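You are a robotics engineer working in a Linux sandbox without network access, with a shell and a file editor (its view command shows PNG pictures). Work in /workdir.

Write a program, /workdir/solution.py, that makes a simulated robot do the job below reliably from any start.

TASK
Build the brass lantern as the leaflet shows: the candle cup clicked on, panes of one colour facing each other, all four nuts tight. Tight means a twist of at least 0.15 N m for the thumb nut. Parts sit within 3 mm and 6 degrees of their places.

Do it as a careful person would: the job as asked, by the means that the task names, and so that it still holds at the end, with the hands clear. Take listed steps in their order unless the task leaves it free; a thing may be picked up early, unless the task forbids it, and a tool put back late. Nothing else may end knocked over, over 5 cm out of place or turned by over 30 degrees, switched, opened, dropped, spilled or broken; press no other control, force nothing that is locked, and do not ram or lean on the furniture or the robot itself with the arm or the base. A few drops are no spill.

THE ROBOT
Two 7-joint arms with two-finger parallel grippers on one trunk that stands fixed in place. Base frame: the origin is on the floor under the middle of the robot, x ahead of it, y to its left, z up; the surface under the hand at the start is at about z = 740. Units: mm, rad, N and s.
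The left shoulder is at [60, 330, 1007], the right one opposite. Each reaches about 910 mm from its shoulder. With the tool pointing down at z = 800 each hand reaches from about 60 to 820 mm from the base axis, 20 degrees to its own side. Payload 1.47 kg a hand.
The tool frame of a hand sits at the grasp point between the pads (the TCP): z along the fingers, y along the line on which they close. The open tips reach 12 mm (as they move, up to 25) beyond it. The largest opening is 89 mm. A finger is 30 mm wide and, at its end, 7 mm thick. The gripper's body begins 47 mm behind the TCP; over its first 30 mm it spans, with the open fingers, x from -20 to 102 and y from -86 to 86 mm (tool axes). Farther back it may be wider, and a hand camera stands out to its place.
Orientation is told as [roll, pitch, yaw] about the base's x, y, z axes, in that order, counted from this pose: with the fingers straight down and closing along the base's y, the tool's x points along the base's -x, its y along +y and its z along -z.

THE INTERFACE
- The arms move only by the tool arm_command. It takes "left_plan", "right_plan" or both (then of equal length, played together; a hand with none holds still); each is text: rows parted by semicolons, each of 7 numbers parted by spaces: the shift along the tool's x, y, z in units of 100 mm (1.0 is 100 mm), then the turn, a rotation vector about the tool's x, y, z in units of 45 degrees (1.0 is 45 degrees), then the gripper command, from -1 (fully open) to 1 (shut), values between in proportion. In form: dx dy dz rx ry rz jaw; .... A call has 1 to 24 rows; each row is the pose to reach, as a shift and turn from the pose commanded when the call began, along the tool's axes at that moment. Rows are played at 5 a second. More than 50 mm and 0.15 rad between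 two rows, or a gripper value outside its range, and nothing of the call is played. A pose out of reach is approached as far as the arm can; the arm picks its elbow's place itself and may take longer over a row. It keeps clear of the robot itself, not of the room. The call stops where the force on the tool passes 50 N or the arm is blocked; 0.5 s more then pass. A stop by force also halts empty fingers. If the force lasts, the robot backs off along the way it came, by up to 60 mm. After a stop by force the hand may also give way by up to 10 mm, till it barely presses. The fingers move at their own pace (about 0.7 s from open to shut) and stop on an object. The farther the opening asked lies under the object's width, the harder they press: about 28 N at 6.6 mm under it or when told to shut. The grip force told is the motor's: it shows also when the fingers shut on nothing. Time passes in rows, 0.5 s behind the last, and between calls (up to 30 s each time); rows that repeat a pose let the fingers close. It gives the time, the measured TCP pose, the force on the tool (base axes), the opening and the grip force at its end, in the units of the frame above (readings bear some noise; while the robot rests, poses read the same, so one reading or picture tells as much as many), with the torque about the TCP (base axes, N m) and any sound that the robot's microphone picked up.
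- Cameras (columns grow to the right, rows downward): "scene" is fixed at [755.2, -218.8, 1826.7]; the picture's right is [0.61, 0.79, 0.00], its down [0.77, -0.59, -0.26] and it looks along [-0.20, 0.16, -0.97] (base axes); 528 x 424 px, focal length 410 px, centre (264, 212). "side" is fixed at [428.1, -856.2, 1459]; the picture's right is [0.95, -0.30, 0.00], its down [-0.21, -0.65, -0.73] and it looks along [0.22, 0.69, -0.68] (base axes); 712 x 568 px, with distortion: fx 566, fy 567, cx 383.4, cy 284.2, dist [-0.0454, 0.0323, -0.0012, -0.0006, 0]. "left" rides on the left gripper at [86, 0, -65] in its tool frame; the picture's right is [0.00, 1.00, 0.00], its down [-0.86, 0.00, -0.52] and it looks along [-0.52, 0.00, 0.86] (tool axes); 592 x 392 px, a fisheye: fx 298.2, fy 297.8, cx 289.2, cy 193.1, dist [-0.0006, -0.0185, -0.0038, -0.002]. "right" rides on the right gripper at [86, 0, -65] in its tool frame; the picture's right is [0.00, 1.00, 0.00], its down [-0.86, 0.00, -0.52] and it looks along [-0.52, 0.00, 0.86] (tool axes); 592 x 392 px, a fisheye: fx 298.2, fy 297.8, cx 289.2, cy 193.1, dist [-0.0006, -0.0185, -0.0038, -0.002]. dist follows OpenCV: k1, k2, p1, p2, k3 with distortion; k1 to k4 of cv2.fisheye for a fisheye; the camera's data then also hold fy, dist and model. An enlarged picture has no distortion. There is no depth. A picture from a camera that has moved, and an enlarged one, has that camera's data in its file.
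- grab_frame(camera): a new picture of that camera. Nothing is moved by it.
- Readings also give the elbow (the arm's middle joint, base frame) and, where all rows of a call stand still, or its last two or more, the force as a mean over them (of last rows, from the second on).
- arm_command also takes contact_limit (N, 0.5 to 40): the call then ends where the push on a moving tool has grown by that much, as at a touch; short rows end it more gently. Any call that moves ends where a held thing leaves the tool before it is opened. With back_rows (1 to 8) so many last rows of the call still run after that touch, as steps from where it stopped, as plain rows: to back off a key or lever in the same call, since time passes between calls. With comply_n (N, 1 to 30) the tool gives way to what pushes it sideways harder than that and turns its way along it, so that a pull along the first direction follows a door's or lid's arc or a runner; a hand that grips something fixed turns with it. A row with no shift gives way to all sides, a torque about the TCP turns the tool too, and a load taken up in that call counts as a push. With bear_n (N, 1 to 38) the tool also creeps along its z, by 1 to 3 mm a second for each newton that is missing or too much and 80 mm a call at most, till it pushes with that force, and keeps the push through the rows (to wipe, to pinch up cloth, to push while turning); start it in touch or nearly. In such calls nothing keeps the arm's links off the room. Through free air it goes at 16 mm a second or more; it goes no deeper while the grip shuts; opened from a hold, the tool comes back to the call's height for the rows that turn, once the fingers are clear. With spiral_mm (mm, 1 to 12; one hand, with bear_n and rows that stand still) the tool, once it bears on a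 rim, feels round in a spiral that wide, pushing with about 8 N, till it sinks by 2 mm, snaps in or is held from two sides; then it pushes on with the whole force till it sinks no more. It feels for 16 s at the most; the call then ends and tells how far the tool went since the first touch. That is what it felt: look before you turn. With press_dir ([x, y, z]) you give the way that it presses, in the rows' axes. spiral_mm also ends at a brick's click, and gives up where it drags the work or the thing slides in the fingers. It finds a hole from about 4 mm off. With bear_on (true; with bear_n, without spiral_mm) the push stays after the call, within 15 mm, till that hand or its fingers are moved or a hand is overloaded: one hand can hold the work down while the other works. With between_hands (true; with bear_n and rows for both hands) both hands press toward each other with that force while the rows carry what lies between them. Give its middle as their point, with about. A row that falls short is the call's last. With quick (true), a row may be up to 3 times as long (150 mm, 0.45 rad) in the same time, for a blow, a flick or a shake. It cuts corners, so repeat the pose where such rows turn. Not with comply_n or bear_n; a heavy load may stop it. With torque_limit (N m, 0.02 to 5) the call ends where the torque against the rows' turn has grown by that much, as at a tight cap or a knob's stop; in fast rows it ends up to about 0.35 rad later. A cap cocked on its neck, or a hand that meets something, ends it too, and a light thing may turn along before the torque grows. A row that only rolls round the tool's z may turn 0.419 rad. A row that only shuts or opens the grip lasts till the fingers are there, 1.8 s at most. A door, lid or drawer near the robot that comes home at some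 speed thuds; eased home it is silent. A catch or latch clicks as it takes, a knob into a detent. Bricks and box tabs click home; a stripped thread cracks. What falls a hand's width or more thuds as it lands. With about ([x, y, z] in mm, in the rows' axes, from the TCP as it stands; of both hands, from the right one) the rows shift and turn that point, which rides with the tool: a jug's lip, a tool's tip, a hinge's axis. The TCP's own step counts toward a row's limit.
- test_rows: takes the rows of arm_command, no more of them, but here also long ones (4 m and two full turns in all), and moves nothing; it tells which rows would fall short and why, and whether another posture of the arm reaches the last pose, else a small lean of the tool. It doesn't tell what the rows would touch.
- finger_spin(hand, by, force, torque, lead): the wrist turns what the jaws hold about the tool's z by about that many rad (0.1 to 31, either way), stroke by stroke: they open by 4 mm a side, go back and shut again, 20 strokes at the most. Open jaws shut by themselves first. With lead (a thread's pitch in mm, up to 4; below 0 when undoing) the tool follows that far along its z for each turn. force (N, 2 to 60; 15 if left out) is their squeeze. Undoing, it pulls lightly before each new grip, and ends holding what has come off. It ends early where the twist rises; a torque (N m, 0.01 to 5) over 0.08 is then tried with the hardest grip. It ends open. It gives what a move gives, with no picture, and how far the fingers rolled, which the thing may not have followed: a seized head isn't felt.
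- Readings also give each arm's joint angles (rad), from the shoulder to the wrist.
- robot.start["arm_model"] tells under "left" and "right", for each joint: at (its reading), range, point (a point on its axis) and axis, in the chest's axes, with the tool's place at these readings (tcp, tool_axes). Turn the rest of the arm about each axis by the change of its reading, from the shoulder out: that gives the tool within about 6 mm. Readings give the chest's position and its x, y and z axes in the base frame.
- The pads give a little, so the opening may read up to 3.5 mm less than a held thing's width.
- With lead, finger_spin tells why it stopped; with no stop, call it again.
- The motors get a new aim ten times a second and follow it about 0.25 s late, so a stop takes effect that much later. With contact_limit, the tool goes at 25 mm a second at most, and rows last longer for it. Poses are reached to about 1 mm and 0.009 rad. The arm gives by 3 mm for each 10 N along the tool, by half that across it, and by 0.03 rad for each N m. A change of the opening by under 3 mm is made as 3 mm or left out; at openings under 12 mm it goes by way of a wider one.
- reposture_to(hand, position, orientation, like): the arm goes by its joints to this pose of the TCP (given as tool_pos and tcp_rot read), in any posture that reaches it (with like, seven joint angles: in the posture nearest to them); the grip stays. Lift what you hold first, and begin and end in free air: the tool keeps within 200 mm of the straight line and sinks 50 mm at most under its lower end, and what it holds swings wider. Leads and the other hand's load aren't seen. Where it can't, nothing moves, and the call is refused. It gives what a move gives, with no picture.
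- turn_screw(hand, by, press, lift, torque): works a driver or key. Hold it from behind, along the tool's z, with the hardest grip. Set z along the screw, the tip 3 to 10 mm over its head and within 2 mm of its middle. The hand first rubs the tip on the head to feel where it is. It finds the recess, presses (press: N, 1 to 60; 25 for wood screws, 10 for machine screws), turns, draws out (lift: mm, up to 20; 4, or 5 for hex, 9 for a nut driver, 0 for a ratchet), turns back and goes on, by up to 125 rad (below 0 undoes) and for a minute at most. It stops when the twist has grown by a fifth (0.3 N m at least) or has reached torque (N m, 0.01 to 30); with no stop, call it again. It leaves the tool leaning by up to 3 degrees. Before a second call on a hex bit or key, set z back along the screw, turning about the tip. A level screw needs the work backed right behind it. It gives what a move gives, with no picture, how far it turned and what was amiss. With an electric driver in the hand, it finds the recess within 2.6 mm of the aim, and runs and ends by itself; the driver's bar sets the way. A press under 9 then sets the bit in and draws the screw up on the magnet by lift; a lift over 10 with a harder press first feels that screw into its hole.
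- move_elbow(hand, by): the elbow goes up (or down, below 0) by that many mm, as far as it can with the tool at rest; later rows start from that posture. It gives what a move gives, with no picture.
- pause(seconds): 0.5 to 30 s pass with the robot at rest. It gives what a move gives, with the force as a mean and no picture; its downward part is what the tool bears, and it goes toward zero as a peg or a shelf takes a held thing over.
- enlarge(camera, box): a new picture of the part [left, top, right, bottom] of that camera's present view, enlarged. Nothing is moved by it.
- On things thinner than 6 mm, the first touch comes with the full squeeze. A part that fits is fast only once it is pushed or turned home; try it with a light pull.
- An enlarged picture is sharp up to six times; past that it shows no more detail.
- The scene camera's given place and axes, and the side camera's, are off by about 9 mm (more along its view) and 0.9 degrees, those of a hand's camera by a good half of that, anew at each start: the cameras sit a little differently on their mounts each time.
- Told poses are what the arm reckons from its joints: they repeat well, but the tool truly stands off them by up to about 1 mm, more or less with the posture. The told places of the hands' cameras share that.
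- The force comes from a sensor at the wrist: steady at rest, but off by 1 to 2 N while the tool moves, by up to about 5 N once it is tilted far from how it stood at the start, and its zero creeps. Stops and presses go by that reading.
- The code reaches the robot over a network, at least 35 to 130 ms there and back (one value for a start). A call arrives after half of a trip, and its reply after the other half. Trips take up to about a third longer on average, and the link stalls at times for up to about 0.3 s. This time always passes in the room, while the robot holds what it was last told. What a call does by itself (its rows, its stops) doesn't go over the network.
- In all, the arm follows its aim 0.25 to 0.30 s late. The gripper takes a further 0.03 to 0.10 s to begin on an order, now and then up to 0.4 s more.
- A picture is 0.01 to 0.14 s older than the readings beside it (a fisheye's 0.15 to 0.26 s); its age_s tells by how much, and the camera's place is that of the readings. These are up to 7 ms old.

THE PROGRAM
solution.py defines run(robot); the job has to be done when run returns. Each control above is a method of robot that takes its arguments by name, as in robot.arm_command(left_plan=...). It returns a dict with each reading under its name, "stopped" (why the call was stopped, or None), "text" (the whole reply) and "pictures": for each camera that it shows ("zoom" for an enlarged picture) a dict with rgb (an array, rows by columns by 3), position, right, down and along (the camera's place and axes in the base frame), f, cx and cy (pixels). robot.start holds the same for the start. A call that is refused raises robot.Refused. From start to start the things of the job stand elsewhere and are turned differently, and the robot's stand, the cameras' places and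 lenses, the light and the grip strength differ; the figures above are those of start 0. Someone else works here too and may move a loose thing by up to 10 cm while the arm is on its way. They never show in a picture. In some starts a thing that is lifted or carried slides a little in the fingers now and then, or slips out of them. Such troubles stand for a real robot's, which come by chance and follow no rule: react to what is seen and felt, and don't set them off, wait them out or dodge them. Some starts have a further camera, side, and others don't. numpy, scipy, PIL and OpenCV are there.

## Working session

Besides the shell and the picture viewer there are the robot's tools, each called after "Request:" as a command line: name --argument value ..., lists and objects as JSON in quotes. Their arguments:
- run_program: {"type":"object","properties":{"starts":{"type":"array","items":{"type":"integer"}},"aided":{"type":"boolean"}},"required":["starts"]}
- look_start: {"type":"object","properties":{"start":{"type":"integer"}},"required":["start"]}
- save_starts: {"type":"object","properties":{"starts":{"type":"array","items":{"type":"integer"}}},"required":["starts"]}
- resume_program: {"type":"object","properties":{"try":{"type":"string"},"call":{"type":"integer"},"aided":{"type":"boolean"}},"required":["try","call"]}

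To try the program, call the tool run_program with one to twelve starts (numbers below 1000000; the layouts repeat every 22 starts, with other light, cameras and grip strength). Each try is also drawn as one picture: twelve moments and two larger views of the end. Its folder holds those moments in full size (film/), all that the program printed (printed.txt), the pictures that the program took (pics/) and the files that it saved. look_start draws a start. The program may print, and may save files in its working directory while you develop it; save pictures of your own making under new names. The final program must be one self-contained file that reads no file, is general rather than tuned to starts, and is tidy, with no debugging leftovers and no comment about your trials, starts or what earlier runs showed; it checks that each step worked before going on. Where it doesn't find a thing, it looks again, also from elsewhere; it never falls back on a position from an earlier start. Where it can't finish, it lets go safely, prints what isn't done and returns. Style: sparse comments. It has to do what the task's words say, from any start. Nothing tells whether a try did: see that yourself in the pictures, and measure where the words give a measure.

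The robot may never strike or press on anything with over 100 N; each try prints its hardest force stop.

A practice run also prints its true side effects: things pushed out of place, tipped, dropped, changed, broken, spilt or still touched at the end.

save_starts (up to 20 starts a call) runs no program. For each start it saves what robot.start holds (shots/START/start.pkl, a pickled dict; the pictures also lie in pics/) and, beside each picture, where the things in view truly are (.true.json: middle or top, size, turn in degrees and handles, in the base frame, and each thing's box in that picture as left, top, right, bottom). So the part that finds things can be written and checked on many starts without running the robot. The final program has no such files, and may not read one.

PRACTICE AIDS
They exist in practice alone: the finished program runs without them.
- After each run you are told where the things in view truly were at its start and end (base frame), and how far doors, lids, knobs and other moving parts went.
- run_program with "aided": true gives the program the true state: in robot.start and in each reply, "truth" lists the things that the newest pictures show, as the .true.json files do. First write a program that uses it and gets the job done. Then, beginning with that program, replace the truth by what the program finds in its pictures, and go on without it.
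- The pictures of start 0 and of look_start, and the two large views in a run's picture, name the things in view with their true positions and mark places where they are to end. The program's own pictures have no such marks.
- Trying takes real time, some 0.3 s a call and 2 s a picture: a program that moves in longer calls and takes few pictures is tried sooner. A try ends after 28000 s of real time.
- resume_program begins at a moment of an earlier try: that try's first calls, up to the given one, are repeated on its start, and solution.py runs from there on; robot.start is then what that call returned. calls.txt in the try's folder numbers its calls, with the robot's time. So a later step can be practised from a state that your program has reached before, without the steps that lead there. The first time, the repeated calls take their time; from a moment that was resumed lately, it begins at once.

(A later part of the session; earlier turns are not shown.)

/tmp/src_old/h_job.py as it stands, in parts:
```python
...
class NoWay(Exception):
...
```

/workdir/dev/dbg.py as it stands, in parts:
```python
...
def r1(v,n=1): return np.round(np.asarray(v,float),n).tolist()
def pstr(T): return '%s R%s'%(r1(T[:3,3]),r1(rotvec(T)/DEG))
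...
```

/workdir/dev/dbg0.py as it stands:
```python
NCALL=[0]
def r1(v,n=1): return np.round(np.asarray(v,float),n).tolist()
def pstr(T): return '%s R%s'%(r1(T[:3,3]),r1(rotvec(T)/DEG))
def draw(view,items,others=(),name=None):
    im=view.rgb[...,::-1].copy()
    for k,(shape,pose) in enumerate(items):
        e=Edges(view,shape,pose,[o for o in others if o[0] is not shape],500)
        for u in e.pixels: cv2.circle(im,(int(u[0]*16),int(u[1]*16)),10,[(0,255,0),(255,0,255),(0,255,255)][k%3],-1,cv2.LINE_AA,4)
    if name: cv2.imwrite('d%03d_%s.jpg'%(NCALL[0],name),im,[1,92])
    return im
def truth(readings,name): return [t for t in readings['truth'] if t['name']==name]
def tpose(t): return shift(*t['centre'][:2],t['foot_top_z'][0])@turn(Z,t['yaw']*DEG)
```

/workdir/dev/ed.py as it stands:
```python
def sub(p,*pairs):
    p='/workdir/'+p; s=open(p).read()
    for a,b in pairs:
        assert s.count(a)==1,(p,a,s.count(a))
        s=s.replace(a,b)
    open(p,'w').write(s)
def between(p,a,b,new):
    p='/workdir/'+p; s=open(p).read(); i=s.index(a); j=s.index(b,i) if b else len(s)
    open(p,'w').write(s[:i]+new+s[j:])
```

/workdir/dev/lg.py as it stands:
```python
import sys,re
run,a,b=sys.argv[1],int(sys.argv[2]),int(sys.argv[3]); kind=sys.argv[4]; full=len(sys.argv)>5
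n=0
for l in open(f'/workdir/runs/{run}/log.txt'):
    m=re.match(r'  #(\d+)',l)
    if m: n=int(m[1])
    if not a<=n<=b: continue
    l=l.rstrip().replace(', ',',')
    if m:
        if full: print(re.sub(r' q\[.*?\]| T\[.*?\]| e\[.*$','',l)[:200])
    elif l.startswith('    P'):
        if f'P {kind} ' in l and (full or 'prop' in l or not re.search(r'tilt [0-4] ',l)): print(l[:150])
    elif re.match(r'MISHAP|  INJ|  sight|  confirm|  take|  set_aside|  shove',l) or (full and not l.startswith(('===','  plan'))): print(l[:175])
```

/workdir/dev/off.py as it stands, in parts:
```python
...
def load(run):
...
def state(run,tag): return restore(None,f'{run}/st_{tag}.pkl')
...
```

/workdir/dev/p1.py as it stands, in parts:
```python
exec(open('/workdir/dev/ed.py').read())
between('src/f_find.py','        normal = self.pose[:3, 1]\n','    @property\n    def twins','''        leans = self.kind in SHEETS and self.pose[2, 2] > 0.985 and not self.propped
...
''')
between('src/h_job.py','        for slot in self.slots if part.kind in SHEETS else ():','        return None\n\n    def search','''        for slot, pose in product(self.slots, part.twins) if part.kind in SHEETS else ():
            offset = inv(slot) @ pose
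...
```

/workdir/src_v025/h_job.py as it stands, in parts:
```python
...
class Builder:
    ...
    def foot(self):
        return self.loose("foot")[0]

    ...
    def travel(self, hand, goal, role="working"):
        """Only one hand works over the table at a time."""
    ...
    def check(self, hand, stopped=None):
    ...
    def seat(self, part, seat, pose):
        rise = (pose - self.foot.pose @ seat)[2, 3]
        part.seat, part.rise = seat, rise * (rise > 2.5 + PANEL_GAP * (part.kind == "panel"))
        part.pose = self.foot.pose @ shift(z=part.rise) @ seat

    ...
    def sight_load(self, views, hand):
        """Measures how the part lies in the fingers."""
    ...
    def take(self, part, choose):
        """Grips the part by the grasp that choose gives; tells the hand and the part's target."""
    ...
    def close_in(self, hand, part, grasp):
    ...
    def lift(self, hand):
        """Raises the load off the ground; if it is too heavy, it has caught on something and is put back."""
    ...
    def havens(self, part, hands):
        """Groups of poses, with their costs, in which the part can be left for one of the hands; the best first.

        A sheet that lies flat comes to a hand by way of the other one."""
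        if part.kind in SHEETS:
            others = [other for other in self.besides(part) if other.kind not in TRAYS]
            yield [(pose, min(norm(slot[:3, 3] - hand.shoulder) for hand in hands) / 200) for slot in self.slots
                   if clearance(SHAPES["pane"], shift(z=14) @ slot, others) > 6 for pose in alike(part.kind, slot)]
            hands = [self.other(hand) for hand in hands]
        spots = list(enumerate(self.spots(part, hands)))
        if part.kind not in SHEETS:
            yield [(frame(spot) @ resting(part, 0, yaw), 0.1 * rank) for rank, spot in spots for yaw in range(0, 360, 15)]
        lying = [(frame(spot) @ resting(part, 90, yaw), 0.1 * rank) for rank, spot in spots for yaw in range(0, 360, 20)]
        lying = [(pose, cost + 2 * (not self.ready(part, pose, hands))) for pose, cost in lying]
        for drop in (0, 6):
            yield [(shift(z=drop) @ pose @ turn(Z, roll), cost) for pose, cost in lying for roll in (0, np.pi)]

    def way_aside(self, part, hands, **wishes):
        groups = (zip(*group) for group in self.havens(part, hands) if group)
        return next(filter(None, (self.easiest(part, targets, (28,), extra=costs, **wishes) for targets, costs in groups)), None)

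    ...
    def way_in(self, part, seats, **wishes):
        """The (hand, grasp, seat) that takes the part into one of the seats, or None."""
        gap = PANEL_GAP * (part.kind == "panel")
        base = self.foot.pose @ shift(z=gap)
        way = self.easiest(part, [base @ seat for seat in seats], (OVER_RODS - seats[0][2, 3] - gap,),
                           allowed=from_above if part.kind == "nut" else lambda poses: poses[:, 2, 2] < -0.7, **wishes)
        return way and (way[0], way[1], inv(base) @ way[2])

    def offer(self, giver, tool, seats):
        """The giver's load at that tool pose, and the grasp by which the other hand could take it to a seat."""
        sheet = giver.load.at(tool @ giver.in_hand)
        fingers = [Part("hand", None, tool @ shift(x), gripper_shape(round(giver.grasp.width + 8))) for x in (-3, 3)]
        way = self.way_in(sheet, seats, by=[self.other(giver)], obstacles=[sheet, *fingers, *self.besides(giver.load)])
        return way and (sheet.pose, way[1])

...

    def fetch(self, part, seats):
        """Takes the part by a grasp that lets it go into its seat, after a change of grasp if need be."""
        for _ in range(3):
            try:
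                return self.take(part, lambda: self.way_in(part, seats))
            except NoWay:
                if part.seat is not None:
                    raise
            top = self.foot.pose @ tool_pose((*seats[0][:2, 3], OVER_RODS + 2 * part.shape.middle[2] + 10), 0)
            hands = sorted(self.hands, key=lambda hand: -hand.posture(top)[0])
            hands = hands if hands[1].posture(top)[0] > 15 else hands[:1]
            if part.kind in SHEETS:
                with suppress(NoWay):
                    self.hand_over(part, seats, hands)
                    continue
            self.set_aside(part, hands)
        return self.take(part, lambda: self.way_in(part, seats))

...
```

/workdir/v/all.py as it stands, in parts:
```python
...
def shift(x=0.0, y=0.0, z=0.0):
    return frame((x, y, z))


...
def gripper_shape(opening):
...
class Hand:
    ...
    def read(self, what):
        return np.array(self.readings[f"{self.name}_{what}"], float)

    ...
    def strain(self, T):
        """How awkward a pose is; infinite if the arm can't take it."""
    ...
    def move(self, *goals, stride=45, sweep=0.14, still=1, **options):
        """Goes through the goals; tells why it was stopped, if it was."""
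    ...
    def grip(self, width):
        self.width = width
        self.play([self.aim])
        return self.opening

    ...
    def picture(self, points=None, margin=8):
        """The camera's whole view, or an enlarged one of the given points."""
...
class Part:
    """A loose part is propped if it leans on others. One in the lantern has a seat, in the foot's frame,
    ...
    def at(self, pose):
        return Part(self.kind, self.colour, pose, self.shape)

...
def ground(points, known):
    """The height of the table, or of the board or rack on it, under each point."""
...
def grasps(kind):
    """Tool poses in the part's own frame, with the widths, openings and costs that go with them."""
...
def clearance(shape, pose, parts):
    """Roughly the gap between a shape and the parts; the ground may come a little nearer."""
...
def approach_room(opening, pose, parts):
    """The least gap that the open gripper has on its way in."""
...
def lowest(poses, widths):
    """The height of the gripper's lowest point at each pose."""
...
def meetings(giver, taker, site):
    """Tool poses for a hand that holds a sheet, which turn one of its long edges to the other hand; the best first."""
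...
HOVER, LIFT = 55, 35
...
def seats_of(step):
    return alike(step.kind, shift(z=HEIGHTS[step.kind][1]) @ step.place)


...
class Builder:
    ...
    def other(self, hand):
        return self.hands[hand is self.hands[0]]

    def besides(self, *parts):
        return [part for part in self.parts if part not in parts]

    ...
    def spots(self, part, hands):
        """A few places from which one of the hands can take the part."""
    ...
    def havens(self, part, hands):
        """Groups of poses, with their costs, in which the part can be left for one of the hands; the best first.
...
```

```bash
cd /workdir; awk '/#466 /,/MISHAP 470/' runs/025_start80/log.txt | cut -c1-280; ls runs/025_start80/d47*; cat > dev/t52.py <<'E'
exec(open('/workdir/dev/off.py').read())
b=state('025_start80','m470')
for p in b.built: p.fast=True
h=b.carrier; part=h.load; print(pstr(h.grasp.pose),h.grasp[1:])
for g in b.havens(part,b.hands):
    T=np.array([a for a,_ in g]); P=T@h.grasp.pose
    ok=(abs(P[:,2,1])<0.2)&(P[:,2,2]<-0.15); lo=lowest(P[:,None],np.array([h.grasp.width]))[:,0]-ground(T[:,:3,3],b.parts)
    st=h.strain(P); print(len(g),ok.sum(),r1(np.unique(lo[ok].round(1))),np.isfinite(st[ok]).sum(), [round(float(clearance(gripper_shape(88),p,b.besides(part))),1) for p in P[ok&np.isfinite(st)][:12]])
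print(b.spots(part,b.hands))
E
python3 dev/t52.py
```

```text
  #466 1148s/2365 l arm_c n1  -> [688.3, 201.3, 781.0] F[0.9, 0.4, -1.6] T[0.01, 0.06, 0.01] op72.4/27.6 q[-0.3, 0.9, 0.8, 1.6, -1.2, 1.0, -1.4]  e[-0.1, -0.3, -0.0][-0.09, 0.03, -0.01]
  close_in -> None 6.1s
  take -> ('left', '[-19.8, 36.5, 24.8] R[20.3, -116.2, 116.2]') 15.8s
  #467 1150s/2367 l arm_c n4  -> [688.4, 201.0, 816.4] F[1.1, 0.4, -1.9] T[-0.01, 0.08, 0.03] op72.4/27.6 q[-0.4, 0.9, 0.9, 1.6, -1.1, 1.1, -1.5]  e[-0.0, -0.6, 0.4][-0.09, 0.03, -0.01]
  plan right pane [687.9, 132.7, 830.0] None 0.4s
  plan right pane [567.9, 177.7, 830.0] ('cost 1.34', '[13.0, 0.0, 72.6] R[0.0, 180.0, 0.0]', 33, 'pick', [70.1, 1.04, 0.65, 0.94], [-0.24, 0.66, -0.71], 'place', [97.32, 1.05, 0.55, 0.0], [0.0, 0.0, -1.0]) 0.3s
  #468 1157s/2373 l arm_c n24  -> [633.1, 201.0, 870.5] F[0.6, 0.7, -0.6] T[-0.11, 0.06, -0.05] op72.4/28.1 q[-0.8, 0.6, 1.1, 2.0, -0.6, 0.6, -0.4]  e[0.2, -0.4, -0.1][0.14, -0.02, -0.1]
  #469 1162s/2377 l arm_c n24  -> [580.8, 201.7, 847.5] F[0.9, 1.0, -0.3] T[-0.1, 0.08, -0.12] op72.4/27.3 q[-1.1, 0.8, 1.2, 2.3, 0.0, 0.3, 0.2]  e[0.2, 0.4, 0.2][0.02, 0.07, -0.14]
  load score [0.61, 0.73] step [-1.74, 0.02, 0.25] [1.01, -0.99, -1.08] doubt [0.27, 0.13, 0.25] [0.18, 0.11, 0.18]
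  plan right pane [566.2, 177.4, 830.4] None 1.4s
  !! hand_over the pane has shifted in the fingers
HANDOVER fail 470 pane ['right', 'left'] [566.1, 177.2, 830.3] truth d[-0.9, -0.8, 0.3] yaw 34.0 tilt 133 z[794.0, 866.0]
  plan left pane [566.1, 177.2, 830.3] None 0.0s
  plan left pane [566.1, 177.2, 830.3] None 0.0s
  plan left pane [566.1, 177.2, 830.3] None 0.0s
  !! take no grasp suits the pane
  !! set_aside no grasp suits the pane
MISHAP 470 try 2 no grasp suits the pane
runs/025_start80/d470_load0.jpg
[-28.9, 16.2, 36.6] R[-18.4, 117.6, -115.2] (72.4, 88)
14 0 [] 0 []
180 90 [-5.3] 66 [1.2, 1.2, 1.2, 1.2, 1.0, 1.2, 1.2, 1.2, 1.2, 1.2, 1.2, 1.2]
180 90 [0.7] 66 [7.2, 7.2, 7.2, 7.2, 1.0, 7.2, 7.2, 7.2, 7.2, 7.2, 7.2, 7.2]
[array([680., 480., 740.]), array([638., 480., 740.]), array([596., 480., 740.]), array([722., 480., 740.]), array([662., 444., 740.])]
```

```bash
cd /workdir; cat > dev/t52.py <<'E'
exec(open('/workdir/dev/off.py').read())
b=state('025_start80','m470')
for p in b.built: p.fast=True
h=b.carrier; part=h.load; tk=b.other(h)
step=next(s for s in b.due if s.colour==part.colour); seats=seats_of(step)
tool=h.pose
fingers = [Part("hand", None, tool @ shift(x), gripper_shape(round(h.grasp.width + 8))) for x in (-3, 3)]
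poses,widths,ops,costs=grasps('pane')
for tw in (part.pose,part.flipped):
  for i in range(len(poses)):
    if poses[i][2,2]<-0.7 and widths[i]<5 and abs(poses[i][0,3])<30:
        T=tw@poses[i]; st=tk.strain(T)
        if np.isfinite(st):
            r=approach_room(ops[i],T,fingers)
            if r>0: print(pstr(poses[i]),ops[i],'strain %.2f %.2f'%(st,tk.strain(T@shift(z=-HOVER))),'room %.1f'%r,'%.1f'%approach_room(ops[i],T,[part.at(tw)]), 'rest %.1f'%approach_room(ops[i],T,b.besides(part)))
E
python3 dev/t52.py | head -40
```

```text
[4.3, 0.0, 71.8] R[177.3, 0.0, -31.3] 33.0 strain 1.24 1.21 room 0.2 15.0 rest -12.3
[4.3, 0.0, 71.8] R[177.3, 0.0, -31.3] 19.0 strain 1.24 1.21 room 0.8 8.0 rest -12.3
[2.2, 0.0, 72.4] R[179.3, 0.0, -15.7] 33.0 strain 1.01 0.98 room 1.0 15.0 rest -2.2
[2.2, 0.0, 72.4] R[179.3, 0.0, -15.7] 19.0 strain 1.01 0.98 room 0.8 8.0 rest -2.2
[3.2, 0.0, 78.3] R[179.3, 0.0, -15.7] 19.0 strain 1.00 0.98 room 0.1 8.0 rest -2.2
[0.0, 0.0, 78.6] R[180.0, 0.0, 0.0] 33.0 strain 0.94 0.94 room 0.1 15.0 rest 5.8
[0.0, 0.0, 78.6] R[0.0, 180.0, 0.0] 33.0 strain 0.66 0.66 room 0.1 15.0 rest 9.0
[2.2, -0.0, 72.4] R[-0.0, -170.0, -0.0] 33.0 strain 0.80 0.77 room 1.0 15.0 rest -5.4
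[2.2, -0.0, 72.4] R[-0.0, -170.0, -0.0] 19.0 strain 0.80 0.77 room 0.8 8.0 rest -5.4
[3.2, -0.0, 78.3] R[-0.0, -170.0, -0.0] 19.0 strain 0.79 0.77 room 0.1 8.0 rest -2.2
[4.3, -0.0, 71.8] R[-0.0, -160.0, -0.0] 33.0 strain 1.11 1.09 room 0.2 15.0 rest -12.3
[4.3, -0.0, 71.8] R[-0.0, -160.0, -0.0] 19.0 strain 1.11 1.09 room 0.8 8.0 rest -12.3
[1.1, 0.0, 72.5] R[179.8, 0.0, -7.9] 33.0 strain 0.95 0.95 room 1.5 15.0 rest 3.1
[1.1, 0.0, 72.5] R[179.8, 0.0, -7.9] 19.0 strain 0.95 0.95 room 0.8 8.0 rest 3.1
[1.6, 0.0, 78.5] R[179.8, 0.0, -7.9] 33.0 strain 0.95 0.96 room 0.6 15.0 rest 3.4
[1.1, -0.0, 72.5] R[-0.0, -175.0, -0.0] 33.0 strain 0.71 0.71 room 1.5 15.0 rest -1.1
[1.1, -0.0, 72.5] R[-0.0, -175.0, -0.0] 19.0 strain 0.71 0.71 room 0.8 8.0 rest -1.1
[1.6, -0.0, 78.5] R[-0.0, -175.0, -0.0] 33.0 strain 0.71 0.71 room 0.6 15.0 rest 3.4
[13.0, 0.0, 72.6] R[180.0, 0.0, 0.0] 33.0 strain 0.92 0.93 room 5.9 15.0 rest 2.0
[13.0, 0.0, 72.6] R[0.0, 180.0, 0.0] 33.0 strain 0.66 0.66 room 5.9 15.0 rest 2.0
[13.0, 0.0, 72.6] R[180.0, 0.0, 0.0] 19.0 strain 0.92 0.93 room 3.2 8.0 rest 2.0
[13.0, 0.0, 72.6] R[0.0, 180.0, 0.0] 19.0 strain 0.66 0.66 room 3.2 8.0 rest 2.0
[13.0, 0.0, 72.6] R[180.0, 0.0, 0.0] 13.0 strain 0.92 0.93 room 2.6 5.0 rest 2.0
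[13.0, 0.0, 72.6] R[0.0, 180.0, 0.0] 13.0 strain 0.66 0.66 room 2.6 5.0 rest 2.0
[13.0, 0.0, 78.6] R[180.0, 0.0, 0.0] 33.0 strain 0.92 0.93 room 6.5 15.0 rest 2.0
[13.0, 0.0, 78.6] R[0.0, 180.0, 0.0] 33.0 strain 0.66 0.66 room 6.5 15.0 rest 2.0
[13.0, 0.0, 78.6] R[180.0, 0.0, 0.0] 19.0 strain 0.92 0.93 room 4.2 8.0 rest 2.0
[13.0, 0.0, 78.6] R[0.0, 180.0, 0.0] 19.0 strain 0.66 0.66 room 4.2 8.0 rest 2.0
[13.0, 0.0, 78.6] R[180.0, 0.0, 0.0] 13.0 strain 0.92 0.93 room 3.4 5.0 rest 2.0
[13.0, 0.0, 78.6] R[0.0, 180.0, 0.0] 13.0 strain 0.66 0.66 room 3.4 5.0 rest 2.0
[15.2, -0.0, 72.4] R[-0.0, -170.0, -0.0] 33.0 strain 0.81 0.78 room 7.8 15.0 rest -7.8
[15.2, -0.0, 72.4] R[-0.0, -170.0, -0.0] 19.0 strain 0.81 0.78 room 6.0 8.0 rest -7.8
[15.2, -0.0, 72.4] R[-0.0, -170.0, -0.0] 13.0 strain 0.81 0.78 room 6.0 5.0 rest -7.8
[16.2, -0.0, 78.3] R[-0.0, -170.0, -0.0] 33.0 strain 0.81 0.78 room 7.8 15.0 rest -7.8
[16.2, -0.0, 78.3] R[-0.0, -170.0, -0.0] 19.0 strain 0.81 0.78 room 6.0 8.0 rest -7.8
[16.2, -0.0, 78.3] R[-0.0, -170.0, -0.0] 13.0 strain 0.81 0.78 room 5.3 5.0 rest -7.8
[15.2, 0.0, 72.4] R[179.3, 0.0, -15.7] 33.0 strain 1.00 0.98 room 7.8 15.0 rest -7.8
[10.8, 0.0, 72.4] R[0.0, 170.0, -0.0] 33.0 strain 0.64 0.72 room 2.1 15.0 rest 12.5
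[15.2, 0.0, 72.4] R[179.3, 0.0, -15.7] 19.0 strain 1.00 0.98 room 6.0 8.0 rest -7.8
[15.2, 0.0, 72.4] R[179.3, 0.0, -15.7] 13.0 strain 1.00 0.98 room 6.0 5.0 rest -7.8
```

View /workdir/runs/025_start80/d470_load0.jpg

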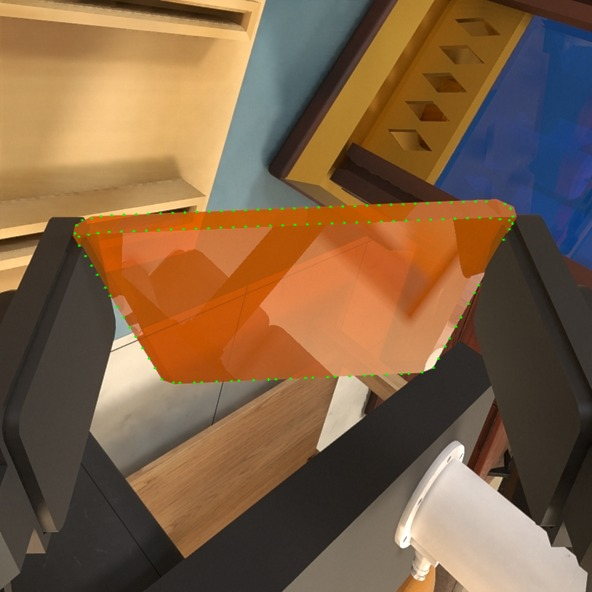

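```bash
cd /workdir; python3 - <<'E'
exec(open('dev/ed.py').read())
between('src/h_job.py',"    def offer(","    def fetch(",'''    def offer(self, giver, tool, seats, room):
        """The giver's load at that tool pose, and the grasp by which the other hand could take it to a seat."""
        sheet, others = giver.load.at(tool @ giver.in_hand), self.besides(giver.load)
        fingers = [Part("hand", None, tool @ shift(x), gripper_shape(round(giver.grasp.width + 8))) for x in (-3, 3)]
        way = self.way_in(sheet, seats, by=[self.other(giver)], obstacles=[sheet, *fingers, *others])
        return way and approach_room(way[1].opening, sheet.pose @ way[1].pose, others) > room and (sheet.pose, way[1])

    def hand_over(self, part, seats, takers):
        """Takes a sheet by an end and passes it to the other hand, which grips it by a long edge."""
        giver, _ = self.take(part, lambda: self.way_aside(part, takers, by=[self.other(hand) for hand in takers], allowed=by_an_end))
        self.lift(giver)
        taker = self.other(giver)
        for room in (15, 10, 10):
            free = (T for T in meetings(giver, taker, self.foot.pose[:2, 3]) if self.room(giver, T) > 25)
            meeting = next((T for T in islice(free, 0, 150, 6) if self.offer(giver, T, seats, room)), None)
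            if meeting is not None:
                self.travel(giver, meeting)
                self.sight_load([giver.picture(part.corners, 20)], giver)
                offer = self.offer(giver, giver.pose, seats, 4)
                if offer:
                    break
        else:
            raise NoWay(f"the hands can't meet over the {part.kind}")
        pose, grasp = offer
        taker.width = grasp.opening
        self.travel(taker, pose @ grasp.pose @ shift(z=-75), "taking")
        self.check(giver)
        part.pose, taker.role = pose, "working"
        self.close_in(taker, part, grasp)
        giver.load = None
        giver.grip(giver.grasp.width + 8)
        self.check(giver, giver.move(giver.aim @ shift(z=-50)))

''')
sub('src/h_job.py',("for drop in (0, 6):","for drop in (0, 6, 12):"))
E
awk '/MOVED/,/STEP 7/' runs/025_start85/log.txt | grep -v "^  #\|^  plan" | cut -c1-200 | head -90
```

```text
MOVED belief rack [53.0, 35.7, 0.0]
  !! sight_rack the rack is not where it was
  rack score 0.00 step [-2.5, 1.8, -0.0] [0.0, 0.0, 0.02] doubt [0.21, 0.49, 0.27]
  !! sight the rack is not where it was
  sight panel [598.8, 257.6, 749.0] R[0.0, 0.0, 74.2] scores [0.0] truth d[-20.2, 61.6, 0.0] yaw -96.0 tilt 0 z[749.0, 785.0]
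  !! take the rack is not where it was
MISHAP 188 try 1 the rack is not where it was
=== saved m188 call 188 time 483.4 real 1592 cpu 113 rss 432
=== saved reg197 call 197 time 508.4 real 1613 cpu 113 rss 432
  inspect [564.0, 322.0, 785.0] [('pane', '', 0.88, 0.54, 't2'), ('pane', 'p', 0.85, 0.5, 't2'), ('pane', 'p', 0.84, 0.5, 't2'), ('pane', 'p', 0.44, -0.03, 't68'), ('pane', 'p', 0.41, 0.03, 't96'), ('
  inspect [632.0, 315.0, 785.0] [('pane', 'p', 0.79, 0.69, 't3'), ('pane', 'p', 0.79, 0.69, 't3'), ('pane', 'p', 0.79, 0.69, 't3'), ('pane', 'p', 0.79, 0.69, 't3'), ('pane', '', 0.79, 0.73, 't3'), ('p
  inspect [553.0, 203.0, 767.0] [('panel', '', 0.71, 0.44, 't1'), ('panel', 'p', 0.7, 0.4, 't1'), ('panel', 'p', 0.7, 0.4, 't1'), ('panel', 'p', 0.64, 0.4, 't1'), ('panel', 'p', 0.6, 0.02, 't39'), ('p
  inspect [684.0, 189.0, 767.0] [('panel', '', 0.68, 0.41, 't0'), ('panel', 'p', 0.62, 0.37, 't0')] truth d[-0.9, -0.3, -0.1] yaw -96.0 tilt 0 z[749.0, 785.0]
  inspect [618.0, 196.0, 767.0] [('panel', '', 0.64, 0.43, 't1'), ('panel', 'p', 0.62, 0.39, 't1'), ('panel', 'p', 0.62, 0.39, 't0'), ('panel', 'p', 0.61, 0.4, 't1'), ('panel', 'p', 0.6, 0.4, 't0'), (
  inspect [750.0, 182.0, 767.0] [('panel', '', 0.63, 0.44, 't1')] truth d[-0.2, 0.5, -0.1] yaw -96.0 tilt 0 z[749.0, 785.0]
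  inspect [764.0, 305.0, 781.0] [('pane', 'p', 0.2, 0.06, 't95')] truth d[2.9, 3.3, -3.9] yaw -96.0 tilt 3 z[749.0, 822.0]
  register post 142.2s
    P board wood  [647.9, -304.5, 762.5] 0.94 tilt 0 
    P foot brass  [568.2, 1.0, 816.6] 0.75 tilt 0 truth d[-0.8, -1.0, 0.6] yaw 146.0 tilt 0 z[740.0, 892.0]
    P roof brass  [735.9, -366.5, 787.4] 0.86 tilt 0 truth d[-0.1, 0.5, 1.4] yaw 27.0 tilt 0 z[749.0, 823.0]
    P pane orange  [763.4, 333.3, 776.4] 0.31 tilt 4 truth d[2.4, 31.3, -8.6] yaw -96.0 tilt 3 z[749.0, 822.0]
    P nut brass  [562.8, -335.9, 767.9] 0.56 tilt 0 
    P nut brass  [542.4, -498.2, 755.3] 0.60 tilt 90 
    P nut brass  [599.0, -529.1, 755.0] 0.55 tilt 90 
    P nut brass  [588.1, -292.7, 764.3] 0.46 tilt 90 
    P rack wood  [657.4, 252.7, 751.5] 0.63 tilt 0 
    P pane orange  [565.0, 322.5, 785.0] 0.54 tilt 0 truth d[1.0, 0.5, 0.0] yaw -96.0 tilt 3 z[749.0, 822.0]
    P pane blue  [630.7, 315.7, 785.0] 0.73 tilt 0 truth d[-2.3, 0.7, 0.0] yaw -96.0 tilt 3 z[749.0, 822.0]
    P panel brass  [552.8, 203.1, 767.0] 0.44 tilt 0 truth d[-0.2, 1.1, 0.0] yaw -96.0 tilt 0 z[749.0, 785.0]
    P panel brass  [684.1, 189.6, 767.0] 0.41 tilt 0 truth d[-0.9, 0.6, 0.0] yaw -96.0 tilt 0 z[749.0, 785.0]
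    P panel brass  [618.4, 196.4, 767.0] 0.43 tilt 0 truth d[-0.6, 0.4, 0.0] yaw -96.0 tilt 0 z[749.0, 785.0]
    P panel brass  [749.7, 182.8, 767.0] 0.44 tilt 0 truth d[-0.3, 0.8, 0.0] yaw -96.0 tilt 0 z[749.0, 785.0]
    missing [('pane', 'blue', 1)]
  rack score 0.49 step [0.2, 0.3, -0.3] [0.0, 0.0, 0.02] doubt [0.05, 0.08, 0.21]
  sight panel [552.9, 203.6, 748.6] R[0.7, 0.7, 84.1] scores [0.72] truth d[0.2, 1.5, -0.4] yaw -96.0 tilt 0 z[749.0, 785.0]
  feel -> 0.27879049362839065 1.9s
  close_in -> None 4.3s
  take -> ('left', '[-0.0, 0.0, 48.6] R[0.0, 180.0, 0.0]') 11.5s
  lantern [568.2, 1.6, 739.4] R[0.1, 0.0, 55.6] score 0.61 step [0.4, 0.1, -1.1] [0.11, -0.01, 0.01] truth d[-0.8, -1.0, 0.6] yaw 146.0 tilt 0 z[740.0, 892.0]
  lantern [567.4, 3.5, 739.8] R[0.1, 0.0, 55.7] score 0.60 step [1.2, 1.8, 0.4] [0.11, -0.04, 0.04] truth d[-0.7, -0.5, -0.6] yaw 146.0 tilt 0 z[740.0, 892.0]
  load score [0.59, 0.58] step [-0.31, -0.26, -0.28] [-0.14, -0.17, -0.28] doubt [0.14, 0.07, 0.13] [0.17, 0.25, 0.12]
  RELERR panel [0.1, -0.3, 0.4] tilt 0 est 0.2
  feel -> -0.5965298597988873 3.5s
  lantern [568.4, 1.4, 739.4] R[0.1, 0.1, 55.6] score 0.64 step [0.1, -0.2, -0.1] [0.08, 0.01, 0.01] truth d[-0.7, -0.5, -0.6] yaw 146.0 tilt 0 z[740.0, 892.0]
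  lantern [567.4, 3.7, 739.7] R[0.1, 0.0, 55.7] score 0.63 step [1.2, 2.1, 0.3] [0.13, -0.04, 0.02] truth d[-0.5, -0.6, -0.6] yaw 146.0 tilt 0 z[740.0, 892.0]
  load score [0.53, 0.52] step [-0.11, -0.08, -0.31] [-0.15, -0.25, 0.04] doubt [0.13, 0.08, 0.14] [0.18, 0.25, 0.13]
  RELERR panel [-0.1, -0.4, 0.7] tilt 0 est 0.4
  thread -> None 7.3s
  feel -> 0.34327630798372494 6.3s
  lower -> None 6.3s
  lantern [568.2, 1.6, 739.6] R[0.1, 0.1, 55.7] score 0.59 step [-0.0, 0.3, 0.2] [0.11, 0.01, 0.07] truth d[-0.5, -0.6, -0.6] yaw 146.0 tilt 0 z[740.0, 892.0]
  lantern [567.4, 3.2, 740.2] R[0.1, 0.0, 55.7] score 0.60 step [0.8, 1.7, 0.8] [0.13, -0.05, 0.06] truth d[-0.5, -0.6, -0.6] yaw 146.0 tilt 0 z[740.0, 892.0]
  confirm panel [0.57] best 0.57 [0.6, -0.3, -0.9] R[0.1, 0.0, 0.1] n [40, 175] truth d[0.2, 0.6, -0.6] yaw 55.0 tilt 0 z[764.0, 800.0]
STEP 7 fit_next ()
```

```bash
cd /workdir; python3 dev/lg.py 025_start76 405 440 roof f | cut -c1-220; grep -n "plan .* roof" runs/025_start76/log.txt | cut -c1-260
```

```text
  #406 958s/2224 l arm_c n23  -> [350.6,439.8,1022.9] F[-0.5,-0.2,-0.1] op18.9/0.0 
  #407 961s/2226 r arm_c n15  -> [645.7,-376.2,878.7] F[-0.7,0.2,0.7] op39.9/0.0 
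  sight roof [644.7,-376.4,749.7] R[0.0,-0.2,81.6] scores [0.76] truth d[-0.4,-0.5,0.7] yaw -98.0 tilt 0 z[749.0,823.0]
  #409 963s/2228 r arm_c n2  -> [644.9,-376.6,863.7] F[-0.6,0.3,0.4] op39.9/0.2 
  #410 966s/2230 r arm_c n8 {'contact_limit': 4} -> [644.5,-376.3,823.0] F[-0.6,0.3,0.4] op39.9/0.0 
  feel -> -0.6813749993064984 1.8s
  #411 968s/2231 r arm_c n1  -> [644.6,-376.3,823.2] F[-0.4,0.2,0.4] op0.0/20.1 
  #412 969s/2232 r arm_c n1  -> [644.6,-376.3,823.2] F[-0.6,0.3,0.4] op39.9/0.1 
  #413 970s/2233 r arm_c n3  -> [644.4,-376.6,878.9] F[-0.6,0.2,0.5] op39.9/0.1 
  !! close_in the fingers missed the roof
  !! take the fingers missed the roof
MISHAP 413 try 1 the fingers missed the roof
  #414 974s/2235 r arm_c n14  -> [639.4,-395.8,898.0] F[-0.5,0.7,-0.1] op88.5/0.0 
  #415 978s/2237 r arm_c n13  -> [635.3,-412.6,909.9] F[-0.4,0.6,0.5] op88.5/0.0 
  #417 982s/2241 r arm_c n19  -> [651.3,-382.0,914.7] F[-0.4,0.5,0.0] op88.5/0.0 
  #419 988s/2245 r arm_c n20  -> [652.7,-372.2,914.4] F[-0.9,0.3,0.3] op88.5/0.1 
  #421 993s/2250 r arm_c n19  -> [641.2,-339.3,910.3] F[-0.7,0.2,0.5] op88.5/0.0 
  #423 1004s/2263 r arm_c n20  -> [677.2,-379.4,911.3] F[-0.6,0.5,0.1] op88.5/0.1 
  #424 1009s/2266 r arm_c n19  -> [706.3,-412.0,912.4] F[-0.4,0.8,0.2] op88.5/0.0 
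  #426 1014s/2270 r arm_c n21  -> [693.8,-387.3,914.5] F[-0.7,0.4,0.3] op88.5/0.1 
  #428 1020s/2273 r arm_c n21  -> [710.5,-365.9,912.4] F[-0.7,-0.1,0.5] op88.5/0.1 
  inspect [700.0,-388.0,787.0] [('roof','',0.87,0.61,'t0'),('roof','p',0.79,0.57,'t0'),('roof','p',-0.07,-0.3,'t145')] truth d[0.2,0.3,1.2] yaw -99.0 tilt 0 z[749.0,823.0]
  register post 24.0s
    P roof brass  [700.2,-387.7,787.2] 0.61 tilt 0 truth d[0.2,0.3,1.2] yaw -99.0 tilt 0 z[749.0,823.0]
    missing []
  #430 1027s/2280 r arm_c n20  -> [700.3,-387.5,878.8] F[-0.6,0.5,0.1] op39.9/0.0 
  sight roof [699.6,-388.0,749.7] R[-0.1,-0.2,80.6] scores [0.75] truth d[-0.5,-0.1,0.7] yaw -99.0 tilt 0 z[749.0,823.0]
  #432 1028s/2282 r arm_c n2  -> [699.6,-388.6,863.9] F[-0.4,0.2,0.3] op39.9/0.1 
  #433 1031s/2284 r arm_c n8 {'contact_limit': 4} -> [699.1,-388.2,824.1] F[-0.5,0.4,0.3] op39.9/0.1 
  feel -> 0.3348372005568112 1.9s
  #434 1033s/2285 r arm_c n1  -> [699.2,-388.1,824.1] F[-0.4,1.1,0.3] op24.0/24.8 
  close_in -> None 4.1s
  take -> ('right','[-0.0,-0.0,74.0] R[127.3,-127.3,0.0]') 10.0s
  #435 1035s/2286 r arm_c n4  -> [699.2,-388.3,858.6] F[-0.7,0.4,-2.2] op24.0/24.7 
  #436 1040s/2291 r arm_c n23  -> [564.5,-9.5,981.3] F[-0.6,0.4,-2.3] op24.0/24.9 
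  #438 1044s/2295 l arm_c n13  -> [453.5,271.7,1040.3] F[-1.0,-1.1,0.9] op18.9/0.1 
  load score [0.72,0.72] step [0.21,0.03,0.36] [0.1,0.07,0.04] doubt [0.1,0.07,0.09] [0.06,0.09,0.05]
  lantern [565.2,-9.1,740.7] R[-0.0,-0.0,20.3] score 0.53 step [1.3,0.1,-0.7] [-0.0,-0.0,0.16] truth d[-1.0,-0.6,1.3] yaw -70.0 tilt 0 z[740.0,892.0]
  RELERR roof [-0.6,0.4,0.6] tilt 0 est 0.2
  #440 1046s/2298 r arm_c n2  -> [564.7,-9.5,974.7] F[-0.5,0.4,-2.2] op24.0/24.6 
705:  plan left roof [645.5, -376.4, 787.0] None 0.0s
706:  plan right roof [645.5, -376.4, 787.0] ('cost 0.15', '[0.0, 0.0, 74.0] R[142.8, -109.6, 0.0]', 40, 'pick', [133.43, 0.88, 0.19, 0.0], [-0.0, -0.0, -1.0], 'place', [93.87, 1.2, 0.05, 0.0], [-0.0, -0.0, -1.0]) 1.0s
741:  plan left roof [700.2, -387.7, 787.2] None 0.0s
742:  plan right roof [700.2, -387.7, 787.2] ('cost 0.31', '[0.0, 0.0, 74.0] R[127.3, -127.3, -0.0]', 40, 'pick', [79.24, 1.0, -0.08, 0.01], [0.0, -0.01, -1.0], 'place', [93.87, 1.2, -0.21, 0.0], [-0.0, -0.0, -1.0]) 1.3s
```

```bash
cd /workdir; awk '/#445 /,/#520 /' runs/025_start76/log.txt | grep -v "^  #\|    P [^n]" | cut -c1-250 | head -70
```

```text
(no output)
```

```bash
cd /workdir; awk '/STEP 15/,/STEP 16/' runs/025_start76/log.txt | grep -v "^  #\|    P [^n]" | cut -c1-250 | head -80
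```

```text
STEP 15 fit_next ()
=== saved fit15 call 445 time 1052.9 real 2306 cpu 159 rss 476
  plan left nut [535.6, -315.7, 762.0] None 0.7s
  plan right nut [535.6, -315.7, 762.0] None 0.1s
  !! take no grasp suits the nut
  plan left nut [535.6, -315.7, 762.0] ('cost 1.82', '[0.0, 16.8, 32.6] R[104.1, -104.1, 37.9]', 41, 'pick', [41.42, 0.62, -1.5, 1.22], [0.73, -0.18, -0.65], 'place', [16.63, 0.44, 0.82, 0.61], [0.56, -0.32, -0.77]) 0.1s
  plan right nut [535.6, -315.7, 762.0] None 0.3s
  sight nut [552.1, -316.0, 758.6] R[56.9, -68.7, -78.5] scores [0.58, 0.59, 0.58, 0.59] 
  plan left nut [536.0, -313.6, 761.3] ('cost 1.62', '[0.0, 16.8, 32.6] R[104.1, -104.1, 37.9]', 41, 'pick', [28.09, 0.7, -1.66, 0.87], [0.64, -0.12, -0.76], 'place', [16.63, 0.44, 0.82, 0.61], [0.56, -0.32, -0.77]) 0.1s
  plan right nut [536.0, -313.6, 761.3] ('cost 2.61', '[-5.0, 18.8, 28.8] R[96.5, -74.0, 67.6]', 41, 'pick', [273.04, 0.53, 2.39, 0.68], [0.15, -0.3, -0.94], 'place', [41.38, 1.79, 2.45, 0.87], [-0.24, 0.91, -0.34]) 0.3s
  sight nut [550.6, -318.2, 762.9] R[62.2, -79.6, -79.4] scores [0.48, 0.53, 0.52, 0.32] 
  plan left nut [534.6, -314.2, 762.8] ('cost 1.88', '[0.0, 16.8, 32.6] R[104.1, -104.1, 37.9]', 41, 'pick', [44.38, 0.62, -1.46, 1.27], [0.75, -0.19, -0.64], 'place', [16.63, 0.44, 0.82, 0.61], [0.56, -0.32, -0.77]) 0.2s
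  plan right nut [534.6, -314.2, 762.8] None 0.3s
  sight nut [550.6, -320.6, 759.2] R[53.7, -76.7, -89.1] scores [0.57, 0.56, 0.55, 0.36] 
  !! take the nut's pose is unclear
  !! set_aside the nut's pose is unclear
MISHAP 455 try 1 the nut's pose is unclear
=== saved m455 call 455 time 1083.5 real 2330 cpu 163 rss 512
=== saved reg467 call 467 time 1119.8 real 2355 cpu 163 rss 512
  inspect [535.0, -315.0, 763.0] [('nut', '', 0.75, 0.51, 't90'), ('nut', 'p', 0.68, 0.46, 't90'), ('nut', 'p', 0.68, 0.48, 't90'), ('nut', 'p', 0.68, 0.47, 't90'), ('nut', 'p', 0.68, 0.46, 't90'), ('nut', 'p', 0.67, 0.47, 't90'), ('nut', 'p', 0.67, 
  register post 27.4s
    P nut brass  [781.5, -280.2, 753.9] 0.55 tilt 70 
    P nut brass  [658.7, -494.2, 753.9] 0.38 tilt 90 
    P nut brass  [564.5, -522.7, 752.4] 0.43 tilt 90 
    P nut brass  [535.3, -315.4, 763.0] 0.51 tilt 90 
    missing []
  plan left nut [535.3, -315.4, 763.0] None 0.0s
  plan right nut [535.3, -315.4, 763.0] None 0.0s
  !! take no grasp suits the nut
  plan left nut [535.3, -315.4, 763.0] ('cost 1.89', '[0.0, 16.8, 32.6] R[104.1, -104.1, 37.9]', 41, 'pick', [43.21, 0.62, -1.47, 1.26], [0.75, -0.19, -0.64], 'place', [16.63, 0.44, 0.82, 0.61], [0.56, -0.32, -0.77]) 0.2s
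  plan right nut [535.3, -315.4, 763.0] None 0.3s
  sight nut [550.6, -320.5, 758.1] R[52.1, -73.8, -90.6] scores [0.58, 0.59, 0.58, 0.37] 
  plan left nut [535.4, -314.9, 761.3] ('cost 1.63', '[0.0, 16.8, 32.6] R[104.1, -104.1, 37.9]', 41, 'pick', [38.75, 0.55, -1.91, 0.84], [0.59, -0.21, -0.78], 'place', [16.63, 0.44, 0.82, 0.61], [0.56, -0.32, -0.77]) 0.2s
  plan right nut [535.4, -314.9, 761.3] ('cost 2.80', '[-5.0, 18.8, 28.8] R[96.5, -74.0, 67.6]', 41, 'pick', [258.33, 0.61, 2.32, 0.51], [0.07, -0.27, -0.96], 'place', [41.38, 1.79, 2.45, 0.87], [-0.24, 0.91, -0.34]) 0.7s
  sight nut [550.3, -318.2, 762.8] R[62.3, -79.6, -79.3] scores [0.44, 0.44, 0.5, 0.38] 
  plan left nut [534.3, -314.2, 762.8] ('cost 2.03', '[0.0, 16.8, 32.6] R[104.1, -104.1, 37.9]', 41, 'pick', [44.26, 0.62, -1.46, 1.27], [0.75, -0.18, -0.64], 'place', [16.63, 0.44, 0.82, 0.61], [0.56, -0.32, -0.77]) 0.4s
  plan right nut [534.3, -314.2, 762.8] None 0.4s
  sight nut [550.5, -320.5, 759.3] R[54.1, -77.0, -88.6] scores [0.6, 0.58, 0.59, 0.37] 
  !! take the nut's pose is unclear
  !! set_aside the nut's pose is unclear
MISHAP 484 try 2 the nut's pose is unclear
=== saved m484 call 484 time 1180.0 real 2406 cpu 173 rss 512
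=== saved reg496 call 496 time 1216.1 real 2431 cpu 173 rss 512
  inspect [535.0, -315.0, 763.0] [('nut', '', 0.74, 0.54, 't90'), ('nut', 'p', 0.67, 0.5, 't90'), ('nut', 'p', 0.66, 0.5, 't90'), ('nut', 'p', 0.66, 0.5, 't90'), ('nut', 'p', 0.66, 0.5, 't90'), ('nut', 'p', 0.66, 0.51, 't90'), ('nut', 'p', 0.66, 0.5,
  register post 38.2s
    P nut brass  [781.3, -279.9, 754.2] 0.54 tilt 69 
    P nut brass  [659.0, -494.0, 753.7] 0.39 tilt 90 
    P nut brass  [564.7, -522.6, 752.4] 0.41 tilt 90 
    P nut brass  [535.4, -315.5, 763.1] 0.54 tilt 90 
    missing []
  plan left nut [535.4, -315.5, 763.1] None 0.1s
  plan right nut [535.4, -315.5, 763.1] None 0.1s
  !! take no grasp suits the nut
  plan left nut [535.4, -315.5, 763.1] ('cost 2.09', '[0.0, 16.8, 32.6] R[104.1, -104.1, 37.9]', 41, 'pick', [43.5, 0.62, -1.47, 1.26], [0.74, -0.19, -0.64], 'place', [16.63, 0.44, 0.82, 0.61], [0.56, -0.32, -0.77]) 0.3s
  plan right nut [535.4, -315.5, 763.1] None 0.3s
  sight nut [550.8, -320.2, 759.3] R[54.1, -76.2, -88.5] scores [0.58, 0.54, 0.57, 0.37] 
  plan left nut [535.5, -314.7, 761.7] ('cost 1.81', '[0.0, 16.8, 32.1] R[97.5, -97.5, 45.5]', 41, 'pick', [26.92, 0.66, -2.11, 0.57], [0.5, -0.17, -0.85], 'place', [10.4, 0.61, 1.38, 1.06], [0.74, -0.2, -0.64]) 0.2s
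  plan right nut [535.5, -314.7, 761.7] ('cost 3.37', '[-5.0, 18.8, 28.8] R[96.5, -74.0, 67.6]', 33, 'pick', [267.88, 0.56, 2.23, 0.61], [0.12, -0.29, -0.95], 'place', [41.38, 1.79, 2.45, 0.87], [-0.24, 0.91, -0.34]) 0.6s
  sight nut [550.6, -318.6, 762.6] R[61.8, -80.0, -79.8] scores [0.27, 0.52, 0.31, 0.52] 
  plan left nut [534.7, -314.4, 762.5] ('cost 2.29', '[0.0, 19.0, 29.0] R[90.7, -90.7, 52.4]', 41, 'pick', [18.02, 0.76, -2.06, 0.53], [0.49, -0.13, -0.86], 'place', [17.71, 0.62, 1.7, 1.48], [0.84, -0.22, -0.5]) 0.3s
  plan right nut [534.7, -314.4, 762.5] None 0.2s
  sight nut [550.3, -318.3, 763.0] R[61.8, -80.0, -79.8] scores [0.53, 0.54, 0.54, 0.31] 
  feel -> 0.772859885483806 1.9s
  close_in -> None 3.9s
  take -> ('left', '[-15.6, 0.0, 31.0] R[-90.7, 90.7, -52.4]') 35.2s
  load score [0.67, 0.68] step [-0.27, 0.17, 2.19] [-0.11, -0.26, 0.06] doubt [0.25, 0.06, 0.25] [0.28, 0.51, 0.35]
  feel -> 4.124302996849621 2.5s
  set_aside -> None 54.7s
  plan left nut [602.6, -324.6, 765.9] None 0.1s
  plan right nut [602.6, -324.6, 765.9] ('cost 0.04', '[0.0, 0.0, 34.0] R[142.8, -109.6, 0.0]', 41, 'pick', [182.28, 0.7, -0.01, 0.0], [0.0, 0.0, -1.0], 'place', [46.67, 1.25, -0.01, 0.0], [0.0, -0.0, -1.0]) 0.2s
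  sight nut [603.6, -325.1, 749.7] R[-0.3, -0.3, 74.9] scores [0.65, 0.66, 0.31, 0.36] 
  feel -> -0.33300220085615434 2.2s
  close_in -> None 4.5s
  take -> ('right', '[-0.0, -0.0, 34.0] R[142.8, -109.6, -0.0]') 14.4s
  lantern [565.3, -9.3, 740.5] R[-0.1, 0.1, 20.2] score 0.61 step [0.3, -0.1, -0.1] [-0.06, 0.13, -0.18] truth d[0.2, -0.1, 0.7] yaw -70.0 tilt 0 z[740.0, 892.0]
  lantern [563.5, -10.6, 740.6] R[0.1, 0.1, 20.3] score 0.53 step [-2.3, -0.9, 0.1] [0.09, 0.04, 0.13] truth d[0.4, -0.1, 0.5] yaw -70.0 tilt 0 z[740.0, 892.0]
  load score [0.71, 0.72] step [-0.08, -0.04, 0.13] [0.09, -0.28, 0.0] doubt [0.18, 0.06, 0.19] [0.25, 0.33, 0.0]
  feel -> 2.2111591330137643 5.5s
  lower -> None 5.5s
  screw_down -> True 541.8s
```

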